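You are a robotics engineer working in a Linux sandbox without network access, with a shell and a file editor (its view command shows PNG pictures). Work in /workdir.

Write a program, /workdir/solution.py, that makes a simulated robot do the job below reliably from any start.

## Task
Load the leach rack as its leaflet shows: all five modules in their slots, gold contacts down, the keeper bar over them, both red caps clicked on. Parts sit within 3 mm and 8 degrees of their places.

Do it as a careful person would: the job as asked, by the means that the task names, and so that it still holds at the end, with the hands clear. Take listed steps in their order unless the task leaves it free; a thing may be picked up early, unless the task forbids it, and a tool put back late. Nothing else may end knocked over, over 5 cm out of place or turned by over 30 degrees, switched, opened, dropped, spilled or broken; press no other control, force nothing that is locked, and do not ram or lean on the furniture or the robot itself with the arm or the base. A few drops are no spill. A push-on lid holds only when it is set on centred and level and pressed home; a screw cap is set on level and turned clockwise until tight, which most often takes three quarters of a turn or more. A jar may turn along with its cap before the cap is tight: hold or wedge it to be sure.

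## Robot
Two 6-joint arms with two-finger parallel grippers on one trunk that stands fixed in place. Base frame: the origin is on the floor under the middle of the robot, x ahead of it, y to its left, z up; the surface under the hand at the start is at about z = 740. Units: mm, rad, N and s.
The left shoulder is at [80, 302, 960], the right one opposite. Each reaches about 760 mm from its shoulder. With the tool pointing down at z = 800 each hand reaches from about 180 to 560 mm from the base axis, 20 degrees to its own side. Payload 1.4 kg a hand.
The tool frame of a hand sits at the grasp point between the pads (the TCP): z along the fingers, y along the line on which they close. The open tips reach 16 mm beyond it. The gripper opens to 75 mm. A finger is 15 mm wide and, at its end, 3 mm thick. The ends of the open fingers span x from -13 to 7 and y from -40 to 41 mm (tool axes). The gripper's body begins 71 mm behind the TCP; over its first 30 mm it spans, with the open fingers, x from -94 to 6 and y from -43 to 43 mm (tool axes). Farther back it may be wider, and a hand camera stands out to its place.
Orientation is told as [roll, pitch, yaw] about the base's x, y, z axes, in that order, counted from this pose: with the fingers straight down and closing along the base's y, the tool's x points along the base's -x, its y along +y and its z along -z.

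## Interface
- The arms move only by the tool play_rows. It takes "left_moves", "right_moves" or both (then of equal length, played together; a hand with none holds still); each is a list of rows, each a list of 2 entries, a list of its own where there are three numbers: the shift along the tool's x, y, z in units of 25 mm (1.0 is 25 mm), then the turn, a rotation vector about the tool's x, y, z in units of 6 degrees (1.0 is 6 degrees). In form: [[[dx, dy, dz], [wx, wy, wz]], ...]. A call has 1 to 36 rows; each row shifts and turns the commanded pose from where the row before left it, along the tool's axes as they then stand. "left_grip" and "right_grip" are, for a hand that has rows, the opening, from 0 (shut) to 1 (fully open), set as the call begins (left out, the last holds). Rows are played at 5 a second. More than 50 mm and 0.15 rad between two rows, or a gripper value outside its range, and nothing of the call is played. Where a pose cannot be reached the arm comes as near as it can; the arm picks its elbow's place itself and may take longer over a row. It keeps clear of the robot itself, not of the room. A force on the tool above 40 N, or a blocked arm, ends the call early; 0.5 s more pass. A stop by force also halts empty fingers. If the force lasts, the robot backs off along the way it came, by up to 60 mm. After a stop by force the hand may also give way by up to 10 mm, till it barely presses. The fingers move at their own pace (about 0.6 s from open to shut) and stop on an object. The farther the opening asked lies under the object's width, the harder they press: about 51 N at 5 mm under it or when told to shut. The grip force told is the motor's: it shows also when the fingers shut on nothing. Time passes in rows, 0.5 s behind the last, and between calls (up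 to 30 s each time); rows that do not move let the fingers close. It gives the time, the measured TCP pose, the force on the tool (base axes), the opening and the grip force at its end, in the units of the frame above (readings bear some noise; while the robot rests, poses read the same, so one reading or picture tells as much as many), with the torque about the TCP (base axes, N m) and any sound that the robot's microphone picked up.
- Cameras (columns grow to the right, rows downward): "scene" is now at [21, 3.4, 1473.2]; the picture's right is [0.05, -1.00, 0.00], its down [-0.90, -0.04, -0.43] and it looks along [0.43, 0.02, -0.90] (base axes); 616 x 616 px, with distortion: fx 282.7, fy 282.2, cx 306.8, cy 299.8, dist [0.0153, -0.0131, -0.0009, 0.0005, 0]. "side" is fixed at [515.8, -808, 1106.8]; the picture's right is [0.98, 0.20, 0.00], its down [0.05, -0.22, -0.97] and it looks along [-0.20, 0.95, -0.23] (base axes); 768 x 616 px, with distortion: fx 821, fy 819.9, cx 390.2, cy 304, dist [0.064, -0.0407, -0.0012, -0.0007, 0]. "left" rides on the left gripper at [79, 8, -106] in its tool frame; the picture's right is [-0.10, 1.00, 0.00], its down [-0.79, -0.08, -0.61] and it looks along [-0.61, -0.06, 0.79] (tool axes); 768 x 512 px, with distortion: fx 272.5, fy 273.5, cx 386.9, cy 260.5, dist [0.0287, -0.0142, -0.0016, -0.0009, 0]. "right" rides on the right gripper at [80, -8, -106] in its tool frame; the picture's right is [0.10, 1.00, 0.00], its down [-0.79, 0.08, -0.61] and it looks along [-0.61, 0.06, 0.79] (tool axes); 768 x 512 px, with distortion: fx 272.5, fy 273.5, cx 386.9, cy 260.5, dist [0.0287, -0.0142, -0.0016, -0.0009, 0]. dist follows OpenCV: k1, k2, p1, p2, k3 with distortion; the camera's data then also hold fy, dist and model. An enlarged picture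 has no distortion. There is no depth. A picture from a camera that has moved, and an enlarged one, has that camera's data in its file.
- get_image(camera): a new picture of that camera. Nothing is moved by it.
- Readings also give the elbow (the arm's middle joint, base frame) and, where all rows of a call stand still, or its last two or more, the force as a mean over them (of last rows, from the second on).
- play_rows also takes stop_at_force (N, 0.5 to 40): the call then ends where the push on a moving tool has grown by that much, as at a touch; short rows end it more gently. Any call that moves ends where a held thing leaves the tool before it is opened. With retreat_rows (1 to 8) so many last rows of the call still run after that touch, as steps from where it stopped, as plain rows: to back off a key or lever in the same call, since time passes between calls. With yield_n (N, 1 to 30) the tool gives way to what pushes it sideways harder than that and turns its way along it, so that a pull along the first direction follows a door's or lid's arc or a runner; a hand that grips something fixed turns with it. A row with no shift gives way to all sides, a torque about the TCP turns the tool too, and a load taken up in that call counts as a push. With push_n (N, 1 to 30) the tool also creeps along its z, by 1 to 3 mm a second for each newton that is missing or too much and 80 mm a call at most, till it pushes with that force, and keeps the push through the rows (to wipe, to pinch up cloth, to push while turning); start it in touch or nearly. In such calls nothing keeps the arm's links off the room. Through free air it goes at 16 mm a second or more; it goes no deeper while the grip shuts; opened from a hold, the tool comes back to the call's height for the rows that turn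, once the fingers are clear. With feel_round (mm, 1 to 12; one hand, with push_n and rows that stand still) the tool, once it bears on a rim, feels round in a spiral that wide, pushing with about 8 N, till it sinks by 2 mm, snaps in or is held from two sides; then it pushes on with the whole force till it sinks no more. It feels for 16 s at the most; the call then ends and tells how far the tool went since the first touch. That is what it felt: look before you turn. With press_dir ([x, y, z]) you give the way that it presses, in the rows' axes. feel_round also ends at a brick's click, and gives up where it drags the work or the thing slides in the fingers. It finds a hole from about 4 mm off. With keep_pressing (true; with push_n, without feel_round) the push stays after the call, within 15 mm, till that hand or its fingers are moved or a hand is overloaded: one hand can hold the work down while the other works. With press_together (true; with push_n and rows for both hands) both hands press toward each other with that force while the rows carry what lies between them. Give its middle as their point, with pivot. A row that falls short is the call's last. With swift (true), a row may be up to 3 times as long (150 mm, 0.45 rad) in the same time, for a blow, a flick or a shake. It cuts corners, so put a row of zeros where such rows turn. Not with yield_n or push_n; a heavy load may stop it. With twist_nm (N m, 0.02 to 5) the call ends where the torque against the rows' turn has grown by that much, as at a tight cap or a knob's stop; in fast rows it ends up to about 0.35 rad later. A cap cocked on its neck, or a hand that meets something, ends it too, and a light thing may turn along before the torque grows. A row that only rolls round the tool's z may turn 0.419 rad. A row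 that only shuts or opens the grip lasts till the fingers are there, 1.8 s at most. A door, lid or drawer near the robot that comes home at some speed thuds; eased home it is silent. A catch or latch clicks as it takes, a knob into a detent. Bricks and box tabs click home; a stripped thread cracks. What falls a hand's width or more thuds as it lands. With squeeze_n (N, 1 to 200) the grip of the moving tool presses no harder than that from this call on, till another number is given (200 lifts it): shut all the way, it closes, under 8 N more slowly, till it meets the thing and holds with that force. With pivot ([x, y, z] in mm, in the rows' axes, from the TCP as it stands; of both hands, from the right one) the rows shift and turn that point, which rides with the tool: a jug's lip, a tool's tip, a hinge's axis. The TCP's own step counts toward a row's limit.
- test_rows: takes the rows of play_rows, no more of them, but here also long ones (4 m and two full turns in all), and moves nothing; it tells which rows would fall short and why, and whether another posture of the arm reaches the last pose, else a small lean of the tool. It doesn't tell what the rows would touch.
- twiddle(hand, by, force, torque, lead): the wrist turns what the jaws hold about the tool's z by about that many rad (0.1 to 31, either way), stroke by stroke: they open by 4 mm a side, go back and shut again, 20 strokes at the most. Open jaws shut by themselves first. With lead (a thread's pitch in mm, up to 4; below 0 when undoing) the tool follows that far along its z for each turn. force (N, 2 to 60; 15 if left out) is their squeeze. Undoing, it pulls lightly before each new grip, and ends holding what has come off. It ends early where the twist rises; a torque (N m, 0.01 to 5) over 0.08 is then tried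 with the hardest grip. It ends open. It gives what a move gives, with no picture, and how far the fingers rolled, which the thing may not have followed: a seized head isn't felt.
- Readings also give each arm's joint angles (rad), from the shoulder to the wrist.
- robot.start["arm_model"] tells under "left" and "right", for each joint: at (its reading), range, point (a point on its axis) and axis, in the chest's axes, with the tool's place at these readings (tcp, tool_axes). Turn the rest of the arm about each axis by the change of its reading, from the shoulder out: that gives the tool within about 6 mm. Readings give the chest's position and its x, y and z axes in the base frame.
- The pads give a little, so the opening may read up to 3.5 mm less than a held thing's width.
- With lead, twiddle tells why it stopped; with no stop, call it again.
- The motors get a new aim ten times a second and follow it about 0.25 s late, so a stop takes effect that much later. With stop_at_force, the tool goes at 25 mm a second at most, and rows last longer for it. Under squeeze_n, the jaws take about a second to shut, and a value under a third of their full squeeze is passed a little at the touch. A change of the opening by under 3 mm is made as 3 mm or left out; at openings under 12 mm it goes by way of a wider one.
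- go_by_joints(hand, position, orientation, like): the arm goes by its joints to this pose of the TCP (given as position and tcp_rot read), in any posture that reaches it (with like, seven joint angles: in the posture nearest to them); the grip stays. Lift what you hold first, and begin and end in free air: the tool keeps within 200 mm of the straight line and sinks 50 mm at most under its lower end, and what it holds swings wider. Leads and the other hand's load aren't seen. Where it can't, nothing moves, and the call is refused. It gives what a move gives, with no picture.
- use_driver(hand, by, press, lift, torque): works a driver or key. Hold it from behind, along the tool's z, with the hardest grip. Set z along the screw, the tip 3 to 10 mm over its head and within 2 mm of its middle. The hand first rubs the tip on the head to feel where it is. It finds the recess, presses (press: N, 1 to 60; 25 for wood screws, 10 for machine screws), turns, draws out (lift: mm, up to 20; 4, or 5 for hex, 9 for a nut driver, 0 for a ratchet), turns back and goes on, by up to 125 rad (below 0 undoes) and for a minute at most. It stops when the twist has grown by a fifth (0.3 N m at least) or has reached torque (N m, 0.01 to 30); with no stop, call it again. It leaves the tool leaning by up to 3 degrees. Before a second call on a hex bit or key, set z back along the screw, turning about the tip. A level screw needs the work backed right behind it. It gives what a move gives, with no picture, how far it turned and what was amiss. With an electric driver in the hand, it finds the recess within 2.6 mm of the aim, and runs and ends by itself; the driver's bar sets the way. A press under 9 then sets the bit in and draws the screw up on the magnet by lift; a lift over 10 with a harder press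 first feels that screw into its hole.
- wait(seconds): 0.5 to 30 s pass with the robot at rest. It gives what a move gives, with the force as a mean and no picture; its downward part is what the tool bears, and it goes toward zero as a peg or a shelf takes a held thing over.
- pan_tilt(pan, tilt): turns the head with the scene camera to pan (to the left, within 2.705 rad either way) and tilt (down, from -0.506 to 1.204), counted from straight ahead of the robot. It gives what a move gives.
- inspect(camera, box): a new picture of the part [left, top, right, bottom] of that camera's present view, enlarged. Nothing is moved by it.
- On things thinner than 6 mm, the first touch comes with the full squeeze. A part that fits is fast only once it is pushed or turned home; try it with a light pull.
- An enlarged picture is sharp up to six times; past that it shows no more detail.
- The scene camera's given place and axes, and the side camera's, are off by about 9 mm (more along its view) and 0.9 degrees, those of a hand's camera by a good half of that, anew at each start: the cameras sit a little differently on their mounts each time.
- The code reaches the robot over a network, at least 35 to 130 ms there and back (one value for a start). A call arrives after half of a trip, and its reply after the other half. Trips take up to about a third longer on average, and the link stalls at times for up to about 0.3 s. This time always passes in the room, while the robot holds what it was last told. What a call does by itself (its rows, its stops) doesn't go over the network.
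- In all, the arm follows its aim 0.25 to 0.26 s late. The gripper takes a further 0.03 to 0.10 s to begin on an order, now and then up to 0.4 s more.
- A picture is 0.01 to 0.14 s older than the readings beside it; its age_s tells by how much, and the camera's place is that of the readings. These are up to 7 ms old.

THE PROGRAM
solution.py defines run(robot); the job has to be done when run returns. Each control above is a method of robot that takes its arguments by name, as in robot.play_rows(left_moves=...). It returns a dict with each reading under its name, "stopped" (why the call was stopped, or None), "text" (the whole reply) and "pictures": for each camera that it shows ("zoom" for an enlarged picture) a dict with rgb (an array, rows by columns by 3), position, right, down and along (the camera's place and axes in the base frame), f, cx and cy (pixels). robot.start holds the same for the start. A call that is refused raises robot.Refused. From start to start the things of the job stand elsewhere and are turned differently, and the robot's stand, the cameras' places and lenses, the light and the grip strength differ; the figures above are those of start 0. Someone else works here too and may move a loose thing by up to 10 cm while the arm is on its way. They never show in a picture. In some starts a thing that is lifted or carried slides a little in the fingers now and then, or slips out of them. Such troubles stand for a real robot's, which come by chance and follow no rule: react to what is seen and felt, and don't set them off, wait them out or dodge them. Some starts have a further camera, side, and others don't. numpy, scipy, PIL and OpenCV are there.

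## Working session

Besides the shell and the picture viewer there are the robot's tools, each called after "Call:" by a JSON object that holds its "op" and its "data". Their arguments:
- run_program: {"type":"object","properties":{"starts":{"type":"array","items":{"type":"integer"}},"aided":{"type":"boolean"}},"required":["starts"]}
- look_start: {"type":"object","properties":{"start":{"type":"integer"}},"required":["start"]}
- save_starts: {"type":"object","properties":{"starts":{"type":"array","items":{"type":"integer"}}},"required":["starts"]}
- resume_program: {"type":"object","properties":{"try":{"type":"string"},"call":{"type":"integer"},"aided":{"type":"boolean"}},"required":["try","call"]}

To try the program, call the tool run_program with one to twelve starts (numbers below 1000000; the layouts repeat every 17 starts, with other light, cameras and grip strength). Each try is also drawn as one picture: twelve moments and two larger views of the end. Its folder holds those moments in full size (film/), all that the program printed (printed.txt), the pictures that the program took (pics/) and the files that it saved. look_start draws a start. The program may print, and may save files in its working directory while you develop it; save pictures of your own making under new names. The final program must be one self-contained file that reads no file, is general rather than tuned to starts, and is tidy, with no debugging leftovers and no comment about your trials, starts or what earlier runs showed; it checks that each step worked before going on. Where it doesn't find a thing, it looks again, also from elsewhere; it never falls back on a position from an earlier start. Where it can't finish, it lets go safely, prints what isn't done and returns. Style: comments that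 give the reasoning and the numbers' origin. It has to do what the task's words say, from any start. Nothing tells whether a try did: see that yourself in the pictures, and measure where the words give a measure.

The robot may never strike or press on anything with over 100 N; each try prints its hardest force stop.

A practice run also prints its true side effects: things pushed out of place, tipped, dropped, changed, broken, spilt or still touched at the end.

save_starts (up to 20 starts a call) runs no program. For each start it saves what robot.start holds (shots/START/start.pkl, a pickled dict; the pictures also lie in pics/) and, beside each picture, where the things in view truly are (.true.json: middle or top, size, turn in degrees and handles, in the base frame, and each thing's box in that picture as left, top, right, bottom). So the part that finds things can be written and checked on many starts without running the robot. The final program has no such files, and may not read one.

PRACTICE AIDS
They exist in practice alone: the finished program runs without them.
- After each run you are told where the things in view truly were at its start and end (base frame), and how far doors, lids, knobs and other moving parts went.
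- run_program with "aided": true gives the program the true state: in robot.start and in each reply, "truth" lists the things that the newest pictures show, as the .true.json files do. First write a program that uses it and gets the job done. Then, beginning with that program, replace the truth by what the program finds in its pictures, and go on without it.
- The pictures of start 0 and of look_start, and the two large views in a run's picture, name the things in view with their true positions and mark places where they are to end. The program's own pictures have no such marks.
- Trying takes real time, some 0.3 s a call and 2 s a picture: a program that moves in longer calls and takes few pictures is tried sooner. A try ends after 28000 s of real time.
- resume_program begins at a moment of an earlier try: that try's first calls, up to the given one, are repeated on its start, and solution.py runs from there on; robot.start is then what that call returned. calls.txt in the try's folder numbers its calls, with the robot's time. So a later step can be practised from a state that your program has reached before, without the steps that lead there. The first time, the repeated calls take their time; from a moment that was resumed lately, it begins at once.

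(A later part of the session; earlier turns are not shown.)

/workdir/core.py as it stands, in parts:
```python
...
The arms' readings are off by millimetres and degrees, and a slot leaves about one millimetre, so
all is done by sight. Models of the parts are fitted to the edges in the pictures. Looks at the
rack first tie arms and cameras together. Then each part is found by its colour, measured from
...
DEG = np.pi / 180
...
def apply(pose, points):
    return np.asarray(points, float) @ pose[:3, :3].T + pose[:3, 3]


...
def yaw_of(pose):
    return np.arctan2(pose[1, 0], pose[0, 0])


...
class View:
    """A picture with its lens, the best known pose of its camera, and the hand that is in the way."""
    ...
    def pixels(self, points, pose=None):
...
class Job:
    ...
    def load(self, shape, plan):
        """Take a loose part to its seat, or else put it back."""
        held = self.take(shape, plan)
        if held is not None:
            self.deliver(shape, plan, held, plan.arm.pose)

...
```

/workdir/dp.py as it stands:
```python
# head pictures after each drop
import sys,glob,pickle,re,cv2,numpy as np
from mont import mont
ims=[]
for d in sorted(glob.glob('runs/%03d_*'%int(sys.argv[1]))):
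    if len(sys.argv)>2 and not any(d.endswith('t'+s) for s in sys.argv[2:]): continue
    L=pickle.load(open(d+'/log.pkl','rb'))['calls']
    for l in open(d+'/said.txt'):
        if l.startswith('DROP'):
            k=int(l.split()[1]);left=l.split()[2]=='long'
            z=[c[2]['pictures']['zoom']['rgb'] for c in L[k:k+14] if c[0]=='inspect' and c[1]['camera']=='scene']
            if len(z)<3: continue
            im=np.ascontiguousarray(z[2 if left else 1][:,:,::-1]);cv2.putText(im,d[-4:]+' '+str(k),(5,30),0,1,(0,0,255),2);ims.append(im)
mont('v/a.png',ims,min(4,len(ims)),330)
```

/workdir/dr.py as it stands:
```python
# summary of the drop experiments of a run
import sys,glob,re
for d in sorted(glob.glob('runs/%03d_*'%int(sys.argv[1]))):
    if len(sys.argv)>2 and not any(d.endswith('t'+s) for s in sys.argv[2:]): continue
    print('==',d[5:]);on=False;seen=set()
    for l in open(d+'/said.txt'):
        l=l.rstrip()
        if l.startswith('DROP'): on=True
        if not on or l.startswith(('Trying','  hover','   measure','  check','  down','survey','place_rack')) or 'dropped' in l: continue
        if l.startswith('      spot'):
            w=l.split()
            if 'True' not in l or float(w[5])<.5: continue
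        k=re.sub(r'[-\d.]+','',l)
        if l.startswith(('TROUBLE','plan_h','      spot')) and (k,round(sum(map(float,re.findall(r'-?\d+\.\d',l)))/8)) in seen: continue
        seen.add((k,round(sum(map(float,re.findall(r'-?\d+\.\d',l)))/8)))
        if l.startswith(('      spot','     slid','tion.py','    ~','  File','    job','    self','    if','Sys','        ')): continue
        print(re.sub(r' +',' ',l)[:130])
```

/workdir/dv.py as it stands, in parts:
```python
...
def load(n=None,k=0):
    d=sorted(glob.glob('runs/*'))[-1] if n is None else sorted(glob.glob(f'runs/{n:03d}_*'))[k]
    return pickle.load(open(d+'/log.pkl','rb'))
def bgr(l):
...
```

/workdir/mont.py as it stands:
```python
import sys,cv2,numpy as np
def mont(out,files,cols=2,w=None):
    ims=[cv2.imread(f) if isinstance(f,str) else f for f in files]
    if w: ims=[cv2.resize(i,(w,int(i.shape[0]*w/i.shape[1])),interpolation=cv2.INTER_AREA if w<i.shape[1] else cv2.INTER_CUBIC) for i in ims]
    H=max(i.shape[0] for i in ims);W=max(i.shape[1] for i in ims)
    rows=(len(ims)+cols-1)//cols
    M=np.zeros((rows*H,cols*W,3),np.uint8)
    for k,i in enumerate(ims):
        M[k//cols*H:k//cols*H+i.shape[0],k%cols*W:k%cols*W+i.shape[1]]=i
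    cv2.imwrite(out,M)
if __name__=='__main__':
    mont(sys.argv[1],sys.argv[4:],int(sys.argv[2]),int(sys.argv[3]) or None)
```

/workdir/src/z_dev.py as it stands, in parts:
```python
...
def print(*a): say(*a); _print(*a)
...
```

```bash
cd /workdir && for s in 925 915 922; do python dr.py 40 $s | awk '/DROP.*short/{p=1} p' | grep -v "^ take.* 0 \[" | cut -c1-118 | head -32; done; python dp.py 40 915 922 925 920
```

```text
DROP 192 short module 6 19
short module right 0.61 [ 430. -253. 745.] lean 12 [-3.7 0. 32.6] 28 yaws 0 90 2
 take 200 60 [-0.7 0.2 60.1 -0.3 -0.3 0.3] [0.98 0.98] [0.7 0.1 0.1 0.3 -0.0 -0.3]
short module right 1.72 [ 428. -201. 758.] lean 0 [23. -7.2 4.2] 40 yaws -161 90 1
 near 0.92 [-2.0 18.1 3.4 59.5 -3.2 -1.1]
 lies otherwise 1 False [ 434. -212. 744.] -161
plan_handover 14 s 4.6 [434.1 -211.5 743.9 -4.8 -0.4 -160.5]
short module right 4.6 [ 434. -212. 744.] lean -12 [13.7 -0. 22.6] 40 yaws -161 -68 1
 near 0.97 [-3.1 -0.5 -0.4 -3.0 4.1 -0.3]
 take 224 60 [5.6 -0.4 58.5 -0.0 1.3 0.8] [0.94 0.93] [-0.5 -0.2 1.0 0.1 -1.3 -0.5]
 sunk [-3.2 -0.6 8.4 -0.3 -3.2 -0.1] [-2.5, -0.3, 4.5]
 opening 28.9
short module left 5.27 [405. -8. 870.] lean 50 [-28.6 0. 31.3] 28 yaws -83 -90 2
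 take 234 60 [-1.0 -20.9 54.9 1.9 -1.4 0.8] [0.11 0.2 ] [0.8 2.4 2.1 -1.6 1.3 -0.9]
TROUBLE 240 the short module is not where it was
short module right 1.32 [ 432. -214. 757.] lean -3 [-17.8 -3.5 7.2] 40 yaws -162 94 1
 near 0.95 [1.5 3.4 -6.1 13.0 -4.5 -2.4]
 take 247 60 [-10.0 -26.3 57.7 -1.8 0.1 1.1] [0.95 0.95] [0.5 1.2 -1.3 1.6 -0.1 -1.0]
 sunk [0.8 -0.9 3.9 -0.2 0.4 0.0] [-1.8, 0.2, 7.2]
 opening 15.1
 [stopped] 254 play_rows stopped in row 18 (right hand): the held thing left the tool; the commanded pose is now the m
TROUBLE 283 the rack is not to be seen
Not finished: the rack is not to be seen. Not in place: 1 x short module, 1 x keeper bar, 2 x cap
DROP 139 short module 8 19
short module right 0.73 [ 469. -226. 748.] lean 12 [-3.7 0. 32.6] 28 yaws 19 90 2
 take 147 60 [-1.6 2.9 59.2 0.3 0.2 0.5] [0.59 0.61] [1.0 -3.3 0.1 -0.2 0.0 -0.5]
TROUBLE 153 the fingers missed the short module
short module right 0.94 [ 469. -227. 748.] lean 22 [-4.1 0. 33. ] 28 yaws 19 90 2
 take 160 60 [-0.1 2.9 60.5 0.4 0.2 0.3] [0.58 0.57] [0.2 -3.1 0.0 -0.2 0.0 -0.4]
short module right 1.27 [ 469. -227. 748.] lean 0 [-3. 0. 31.5] 28 yaws 19 90 2
 take 171 60 [-6.2 2.6 60.6 0.1 -0.2 0.3] [0.64 0.64] [6.7 -2.9 0.3 -0.2 0.0 -0.5]
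short module right 1.64 [ 469. -227. 748.] lean 32 [-4.4 0. 32.9] 28 yaws 19 90 2
 take 184 60 [0.7 3.7 59.9 -0.1 0.3 0.6] [0.55 0.55] [-0.6 -3.3 -0.1 -0.0 -0.0 -0.7]
short module right 2.71 [ 469. -227. 748.] lean 12 [-3.7 0. 32.6] 28 yaws 19 90 2
 take 195 60 [-1.7 3.1 58.6 0.4 -0.2 0.6] [0.6 0.61] [1.2 -3.4 0.1 -0.3 0.0 -0.4]
short module right 2.91 [ 469. -227. 748.] lean 42 [-4.6 0. 32.2] 28 yaws 19 90 2
 take 208 60 [0.2 3.1 59.2 -0.2 0.0 0.6] [0.45 0.45] [-0.6 -3.5 -0.1 0.1 -0.0 -0.4]
TROUBLE 210 the short module is not where it was
short module right 3.35 [ 471. -220. 761.] lean -13 [ 23.9 -14.6 9.5] 40 yaws -161 -90 1
 near 0.56 [-2.3 13.2 -1.9 57.1 0.1 0.4]
 take 217 60 [-0.3 -50.2 34.0 0.1 -0.1 -0.6] [0.28 0.29] [0.4 -0.7 -0.5 -0.0 0.1 0.6]
Not finished: the short module is not where it was. Not in place: 1 x short module, 1 x keeper bar, 2 x cap
DROP 222 short module 9 19
short module right 1.4 [ 460. -120. 761.] lean -12 [-6.4 -8.2 4.6] 40 yaws -151 -90 1
 near 0.45 [1.4 8.6 -0.5 81.6 -1.6 2.7]
 take 230 60 [-2.0 -51.5 33.0 0.3 2.8 -1.6] [0.32 0.31] [1.3 -1.1 -2.5 -0.1 -3.0 1.5]
 sunk [0.0 0.1 -0.2 -1.3 0.6 0.1] [-1.7, -0.2, 8.6]
 opening 0.0
TROUBLE 237 the fingers missed the short module
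short module right 1.78 [ 469. -129. 754.] lean -12 [-8.7 0.7 15.2] 40 yaws -148 -94 1
 near 0.9 [1.6 0.2 -2.0 3.3 -3.5 -1.1]
 take 244 60 [-11.4 2.4 57.6 -1.0 1.1 1.1] [0.95 0.95] [2.2 0.4 -1.1 1.2 -1.1 -1.1]
 sunk [1.7 0.1 4.1 0.1 -0.0 0.1] [-2.6, -0.6, 7.6]
 opening 29.5
plan_handover 14 s 3.8 [340.5 -134.3 748.7 -2.8 2.0 -97.3]
short module right 3.78 [ 340. -134. 749.] lean 0 [23. -0. 21.5] 40 yaws -97 -80 1
 near 0.98 [1.1 -1.8 -0.5 2.5 1.2 0.5]
 take 262 60 [-1.6 0.7 60.4 -1.9 -1.3 -0.6] [0.98 0.98] [1.1 -1.8 -0.4 1.7 1.1 0.5]
 sunk [0.6 -0.7 7.6 -1.0 -1.0 -0.0] [-1.2, -0.2, 6.4]
 opening 28.8
short module left 2.52 [404. -3. 873.] lean 32 [-20.4 0. 32.9] 28 yaws -81 -90 2
 take 269 60 [-4.4 -17.3 53.1 -1.5 -3.4 2.1] [0.36 0.37] [2.0 3.9 2.3 1.4 3.1 -2.2]
 opening 2.0
END enough
```

View /workdir/v/a.png

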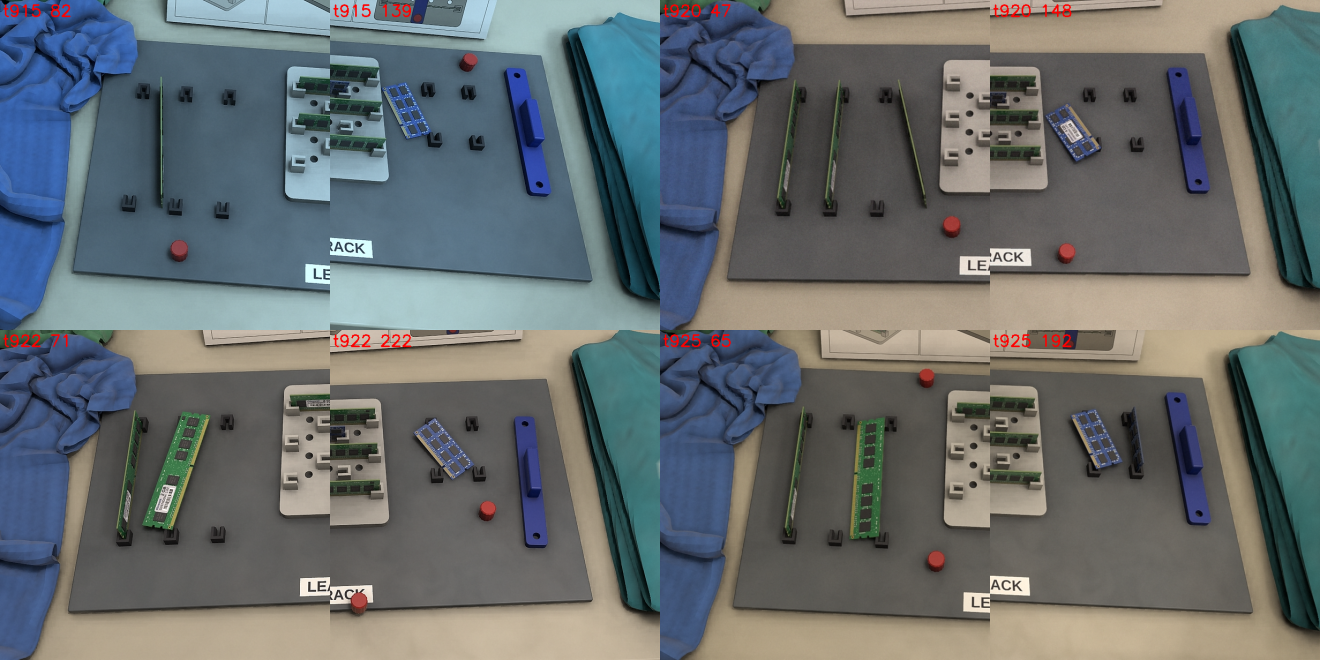

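```bash
cd /workdir && cat dv.py | head -30; cat > t44.py <<'EOF'
# roll hypotheses in the head pictures after drops
import sys,glob,pickle,numpy as np,cv2
import core;from core import *
core.say=lambda *a:0
from mont import mont
ims=[]
for a in sys.argv[1:]:
    d,call=a.split(':');d='runs/'+d.replace('_','_start');call=int(call)
    P=pickle.load(open(d+'/log.pkl','rb'));L=P['calls']
    N=[n for n in P['notes'] if n['tag']=='fit' and n['call']==call and 'module' in n['shape']]
    for n in N: print(a,n['shape'][:5],round(n['share'][0],2),len(n['points'][0]),'prior',n['prior'][:3,3].round(),round(np.arcsin(n['prior'][2,1])/DEG),round(yaw_of(n['prior'])/DEG),'->',n['pose'][:3,3].round(),round(np.arcsin(n['pose'][2,1])/DEG),round(np.arcsin(n['pose'][2,0])/DEG),round(yaw_of(n['pose'])/DEG))
    v=View(L[call-1][2]['pictures']['zoom'],N[0]['views'][-1][1])
    for n in N[:7]:
        c=v.pixels(n['pose'][:3,3]) if n is N[0] else c
        im=cv2.resize(v.rgb[:,:,::-1].astype(np.uint8),None,fx=3,fy=3,interpolation=cv2.INTER_CUBIC)
        for p in v.pixels(apply(n['pose'],n['points'][-1])): cv2.circle(im,tuple(int(x) for x in (p*3+1)),1,(0,0,255),-1)
        x,y=(c*3).astype(int);x=max(x,220);y=max(y,220);ims.append(im[y-220:y+220,x-220:x+220])
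mont('v/a.png',ims,7,220)
EOF
grep -h "spot.*short" runs/040_start915/said.txt | sed -n '4,9p' | cut -c1-90; grep -A8 "DROP 222" runs/040_start922/said.txt | grep "spot.*short"|cut -c1-90;  grep -A8 "DROP 192" runs/040_start925/said.txt | grep "spot.*short"|cut -c1-90
```

```text
import pickle,numpy as np,cv2,glob
from mont import mont
from kin import *
np.set_printoptions(suppress=True,precision=3,linewidth=170)
def load(n=None,k=0):
    d=sorted(glob.glob('runs/*'))[-1] if n is None else sorted(glob.glob(f'runs/{n:03d}_*'))[k]
    return pickle.load(open(d+'/log.pkl','rb'))
def bgr(l):
    if 'pic' in l: l=l['pic']
    return np.ascontiguousarray(l['rgb'][:,:,::-1])
def pics(L,f=lambda t:True): return [l for l in L if 'pic' in l and f(l['tag'])]
def camT(p): return T(Rot.from_matrix(np.array([p['right'],p['down'],p['along']]).T).as_matrix(),p['position'])
def KD(p): return np.array([[p['f'],0,p['cx']],[0,p.get('fy',p['f']),p['cy']],[0,0,1.]]),np.array(p.get('dist',[0]*5),float)
def proj(p,C,X):
    X=np.asarray(X,float).reshape(-1,3);Y=(X-C[:3,3])@C[:3,:3];K,D=KD(p)
    return cv2.projectPoints(Y,np.zeros(3),np.zeros(3),K,D)[0].reshape(-1,2)
def ray(p,uv):
    K,D=KD(p);n=cv2.undistortPoints(np.asarray(uv,float).reshape(-1,1,2),K,D).reshape(-1,2)
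    return np.c_[n,np.ones(len(n))]
def onz(p,C,uv,z):
    d=ray(p,uv)@C[:3,:3].T
    return C[:3,3]+d*((z-C[2,3])/d[:,2])[:,None]
def plot(series,w=560,h=300,title='',line=True):
    im=np.full((h,w,3),255,np.uint8);cols=[(200,0,0),(0,0,220),(0,150,0),(0,140,220),(180,0,180),(0,0,0)]
    xs=np.concatenate([np.asarray(s[0],float) for s in series]);ys=np.concatenate([np.asarray(s[1],float) for s in series])
    x0,x1,y0,y1=xs.min(),xs.max()+1e-9,ys.min(),ys.max()+1e-9
    f=lambda x,y:(int(50+(x-x0)/(x1-x0)*(w-60)),int(h-20-(y-y0)/(y1-y0)*(h-40)))
    for t in np.linspace(0,1,5):
        y=y0+t*(y1-y0);x=x0+t*(x1-x0);cv2.line(im,f(x0,y),f(x1,y),(225,225,225));cv2.line(im,f(x,y0),f(x,y1),(225,225,225))
        cv2.putText(im,'%.3g'%y,(0,f(x0,y)[1]+4),0,.38,(0,0,0));cv2.putText(im,'%.3g'%x,(f(x,y0)[0]-22,h-4),0,.38,(0,0,0))
      spot 34 short module False 0.88 [ 476. -261.  748.] 180 roll 0 0
      spot 34 short module False 0.16 [ 574. -454.  740.] 5 roll 0 0
      spot 36 short module False 0.46 [ 309. -134.  748.] 90 roll 0 0
      spot 36 short module False 0.86 [ 476. -261.  748.] -180 roll 0 0
      spot 86 short module True 0.58 [ 470. -302.  760.] 180 roll -56 1
      spot 86 short module False 0.79 [ 476. -305.  748.] 180 roll 0 0
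      spot 226 short module True 0.77 [ 459. -120.  761.] -151 roll -61 1
      spot 226 short module False 0.7 [ 461. -127.  747.] 29 roll 0 0
      spot 196 short module True 0.75 [ 428. -201.  758.] -161 roll -60 0
      spot 196 short module False 0.42 [ 427. -206.  745.] 19 roll 0 0
      spot 196 short module True 0.47 [ 435. -249.  753.] 0 roll -27 -2
      spot 196 short module False 0.85 [ 430. -253.  745.] 0 roll 0 0
```

```bash
cd /workdir && python t44.py 040_915:143 040_922:226 040_925:196 | head -40
```

```text
040_915:143 short 0.33 132 prior [ 339. -454.  740.] 0 1 -> [ 334. -448.  736.] -4 1 1
040_915:143 short 0.36 132 prior [ 336. -450.  746.] -25 1 -> [ 338. -446.  744.] -25 -1 1
040_915:143 short 0.08 132 prior [ 336. -450.  746.] 25 1 -> [ 336. -448.  745.] 23 0 0
040_915:143 short 0.35 132 prior [ 334. -446.  752.] -55 1 -> [ 338. -442.  750.] -53 0 1
040_915:143 short 0.04 132 prior [ 334. -446.  752.] 55 1 -> [ 327. -446.  750.] 54 0 0
040_915:143 short 0.36 132 prior [ 338. -446.  744.] 25 -179 -> [ 338. -443.  742.] 26 1 -180
040_915:143 short 0.0 87 prior [ 339. -454.  740.] 0 1 -> [ 339. -454.  740.] 0 0 1
040_915:143 short 0.59 109 prior [ 473. -230.  748.] 0 19 -> [ 477. -227.  749.] 1 0 19
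040_915:143 short 0.61 104 prior [ 469. -228.  754.] -25 19 -> [ 473. -224.  755.] -15 -1 18
040_915:143 short 0.62 128 prior [ 469. -228.  754.] 25 19 -> [ 475. -231.  756.] 13 0 24
040_915:143 short 0.44 115 prior [ 465. -226.  760.] -55 19 -> [ 469. -224.  761.] -54 0 19
040_915:143 short 0.74 132 prior [ 465. -226.  760.] 55 19 -> [ 469. -221.  761.] 57 0 19
040_915:143 short 0.77 132 prior [ 469. -221.  761.] -57 -161 -> [ 471. -220.  762.] -57 1 -161
040_915:143 short 0.77 106 prior [ 473. -230.  748.] 0 19 -> [ 469. -226.  748.] 0 0 19
040_915:143 short 0.13 132 prior [ 576. -454.  740.] 0 15 -> [ 581. -457.  743.] 1 2 15
040_915:143 short 0.21 132 prior [ 571. -450.  746.] -25 15 -> [ 575. -453.  750.] -26 6 6
040_915:143 short 0.08 132 prior [ 571. -450.  746.] 25 15 -> [ 574. -450.  748.] 27 0 17
040_915:143 short 0.1 132 prior [ 566. -446.  752.] -55 15 -> [ 569. -447.  754.] -55 4 12
040_915:143 short 0.04 132 prior [ 566. -446.  752.] 55 15 -> [ 567. -447.  752.] 54 0 15
040_915:143 short 0.22 132 prior [ 575. -453.  750.] 26 -174 -> [ 575. -450.  748.] 27 -7 -175
040_915:143 short 0.15 107 prior [ 576. -454.  740.] 0 15 -> [ 575. -454.  740.] 0 0 5
040_922:226 long  0.41 136 prior [ 499. -274.  740.] 0 177 -> [ 499. -277.  740.] 0 0 178
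040_922:226 long  0.36 136 prior [ 495. -272.  746.] -25 177 -> [ 495. -272.  746.] -25 0 178
040_922:226 long  0.43 136 prior [ 495. -272.  746.] 25 177 -> [ 493. -276.  747.] 26 0 178
040_922:226 long  0.36 136 prior [ 491. -270.  752.] -55 177 -> [ 491. -264.  751.] -48 0 178
040_922:226 long  0.39 136 prior [ 491. -270.  752.] 55 177 -> [ 491. -272.  753.] 56 1 178
040_922:226 long  0.43 136 prior [ 493. -276.  747.] -26 -2 -> [ 492. -276.  747.] -27 1 -2
040_922:226 long  0.0 115 prior [ 499. -274.  740.] 0 177 -> [ 499. -274.  740.] 0 0 177
040_922:226 short 0.74 112 prior [ 465. -129.  748.] 0 29 -> [ 461. -142.  748.] -1 -1 28
040_922:226 short 0.34 129 prior [ 461. -128.  754.] -25 29 -> [ 460. -138.  756.] -23 0 28
040_922:226 short 0.53 121 prior [ 461. -128.  754.] 25 29 -> [ 466. -130.  756.] 23 3 30
040_922:226 short 0.46 119 prior [ 457. -127.  760.] -55 29 -> [ 461. -124.  761.] -54 0 29
040_922:226 short 0.76 132 prior [ 457. -127.  760.] 55 29 -> [ 458. -122.  759.] 60 -1 29
040_922:226 short 0.77 132 prior [ 458. -122.  759.] -60 -151 -> [ 460. -120.  760.] -61 1 -151
040_922:226 short 0.7 106 prior [ 465. -129.  748.] 0 29 -> [ 461. -127.  747.] 0 0 29
040_925:196 short 0.51 100 prior [ 430. -211.  745.] 0 18 -> [ 434. -207.  746.] 0 2 20
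040_925:196 short 0.49 117 prior [ 426. -209.  751.] -25 18 -> [ 430. -206.  751.] -24 0 19
040_925:196 short 0.6 120 prior [ 426. -209.  751.] 25 18 -> [ 432. -213.  753.] 18 2 20
040_925:196 short 0.49 112 prior [ 423. -207.  757.] -55 18 -> [ 426. -206.  758.] -52 0 19
040_925:196 short 0.73 131 prior [ 423. -207.  757.] 55 18 -> [ 427. -202.  758.] 59 0 19
```

View /workdir/v/a.png

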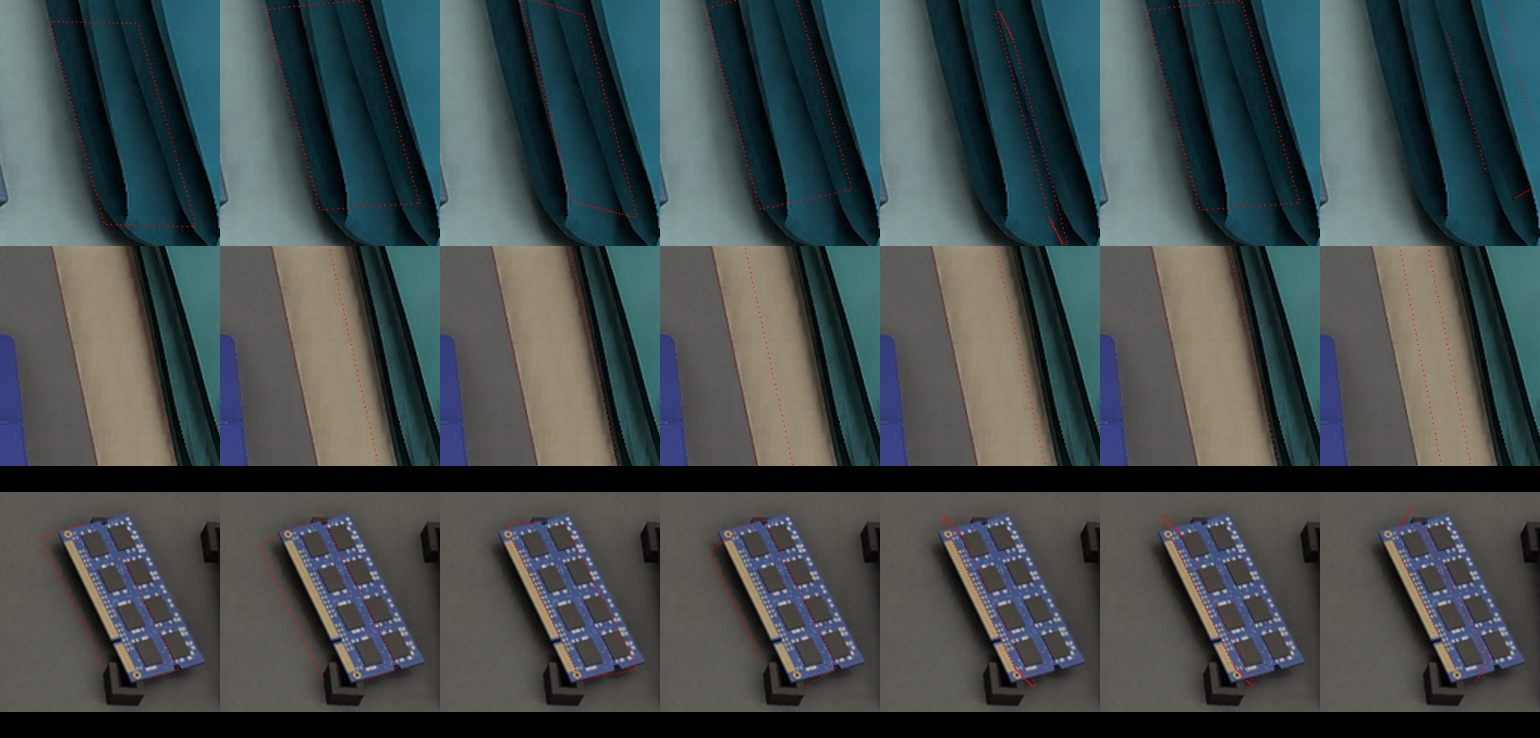

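```bash
cd /workdir && ls && wc -l src/*.py && cat final.sh mk.sh && cat e_drop.py
```

```text
a1.py
a2.py
a3.py
a4.py
a5.py
a6.py
a7.py
a8.py
caps.pkl
ck.py
core.py
dp.py
dr.py
dv.py
dv2.py
e1.py
e2.py
e3.py
e4.py
e5.py
e6.py
e7.py
e8.py
e9.py
e_block.py
e_drop.py
e_lim.py
e_mv.py
e_nudge.py
e_scrub.py
e_sp.py
ed.py
explib.py
final.py
final.sh
final_030.py
final_035.py
fing.pkl
id.npy
idp.npy
ims.pkl
kin.py
lay.py
mk.sh
mont.py
o.txt
o1.txt
o2.txt
pics
reach.py
rp.py
runs
seatchk.pkl
sf.py
shots
solution.py
solution_dev029.py
src
src_018
src_021
src_028
src_029
src_033
src_036
src_037
st.py
start0
t1.py
t10.py
t11.py
t12.py
t13.py
t14.py
t15.py
t16.py
t17.py
t18.py
t19.py
t2.py
t20.py
t21.py
t22.py
t23.py
t24.py
t25.py
t26.py
t27.py
t28.py
t29.py
t3.py
t30.py
t31.py
t32.py
t33.py
t34.py
t35.py
t36.py
t37.py
t38.py
t39.py
t4.py
t40.py
t41.py
t42.py
t43.py
t44.py
t5.py
t6.py
t7.py
t8.py
t9.py
ta.py
unused.py
v
v1.py
v2.py
v3.py
   91 src/a_base.py
  284 src/b2_shape.py
  141 src/b_view.py
  254 src/c_arm.py
  901 src/d_job.py
   53 src/z_dev.py
 1724 total
cd /workdir; cat src/a_base.py src/b_view.py src/b2_shape.py src/c_arm.py src/d_job.py | grep -v "say(" > final.py; python -c "import final"
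cd /workdir; cat src/a_base.py src/b_view.py src/b2_shape.py src/c_arm.py src/d_job.py > core.py; cat core.py $1 src/z_dev.py > solution.py; python -c "import solution"

import time as _time
_seat = Job.seat
DROPS = {}
def _seat2(self, shape, plan, held):
    st = self.head.link.robot.start
    rng = DROPS.setdefault('rng', np.random.default_rng(int(abs(st['left_position'][0] * 10 + st['right_position'][1] * 1000))))
    todo = DROPS.setdefault('todo', WHICH(rng))
    if len(self.seated) in todo:
        todo.remove(len(self.seated))
        arm = plan.arm
        path = arm.crossing(arm.angles(self.rack @ plan.seat @ frame(Z * 64) @ inverse(held)), self.travel_height)
        n = int(rng.integers(4, min(len(path) - 1, 11)))
        arm.follow(path[:n])
        arm.follow(path[n:n + 3], opening=HANDLING[shape].width + 8)
        r = self.head.link.call('get_image', camera='scene')
        say('DROP', len(_Rec.log), shape.name, n, len(path))
        arm.grip(0)
        raise Trouble('dropped')
    return _seat(self, shape, plan, held)
Job.seat = _seat2
_ph = Job.plan_handover
def _ph2(self, shape, pose, seat):
    t = _time.process_time(); p = _ph(self, shape, pose, seat)
    say('plan_handover', round(_time.process_time() - t), 's', round(p.cost, 1), dg(gap(np.eye(4), pose)))
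    return p
Job.plan_handover = _ph2
_ns = Job.next_step
def _ns2(self):
    if len(self.seated) >= STOP_AT: raise SystemError('enough')
    _ns(self)
Job.next_step = _ns2
WHICH = lambda rng: [int(rng.integers(0, 3)), int(rng.integers(3, 5))]
STOP_AT = 5
```

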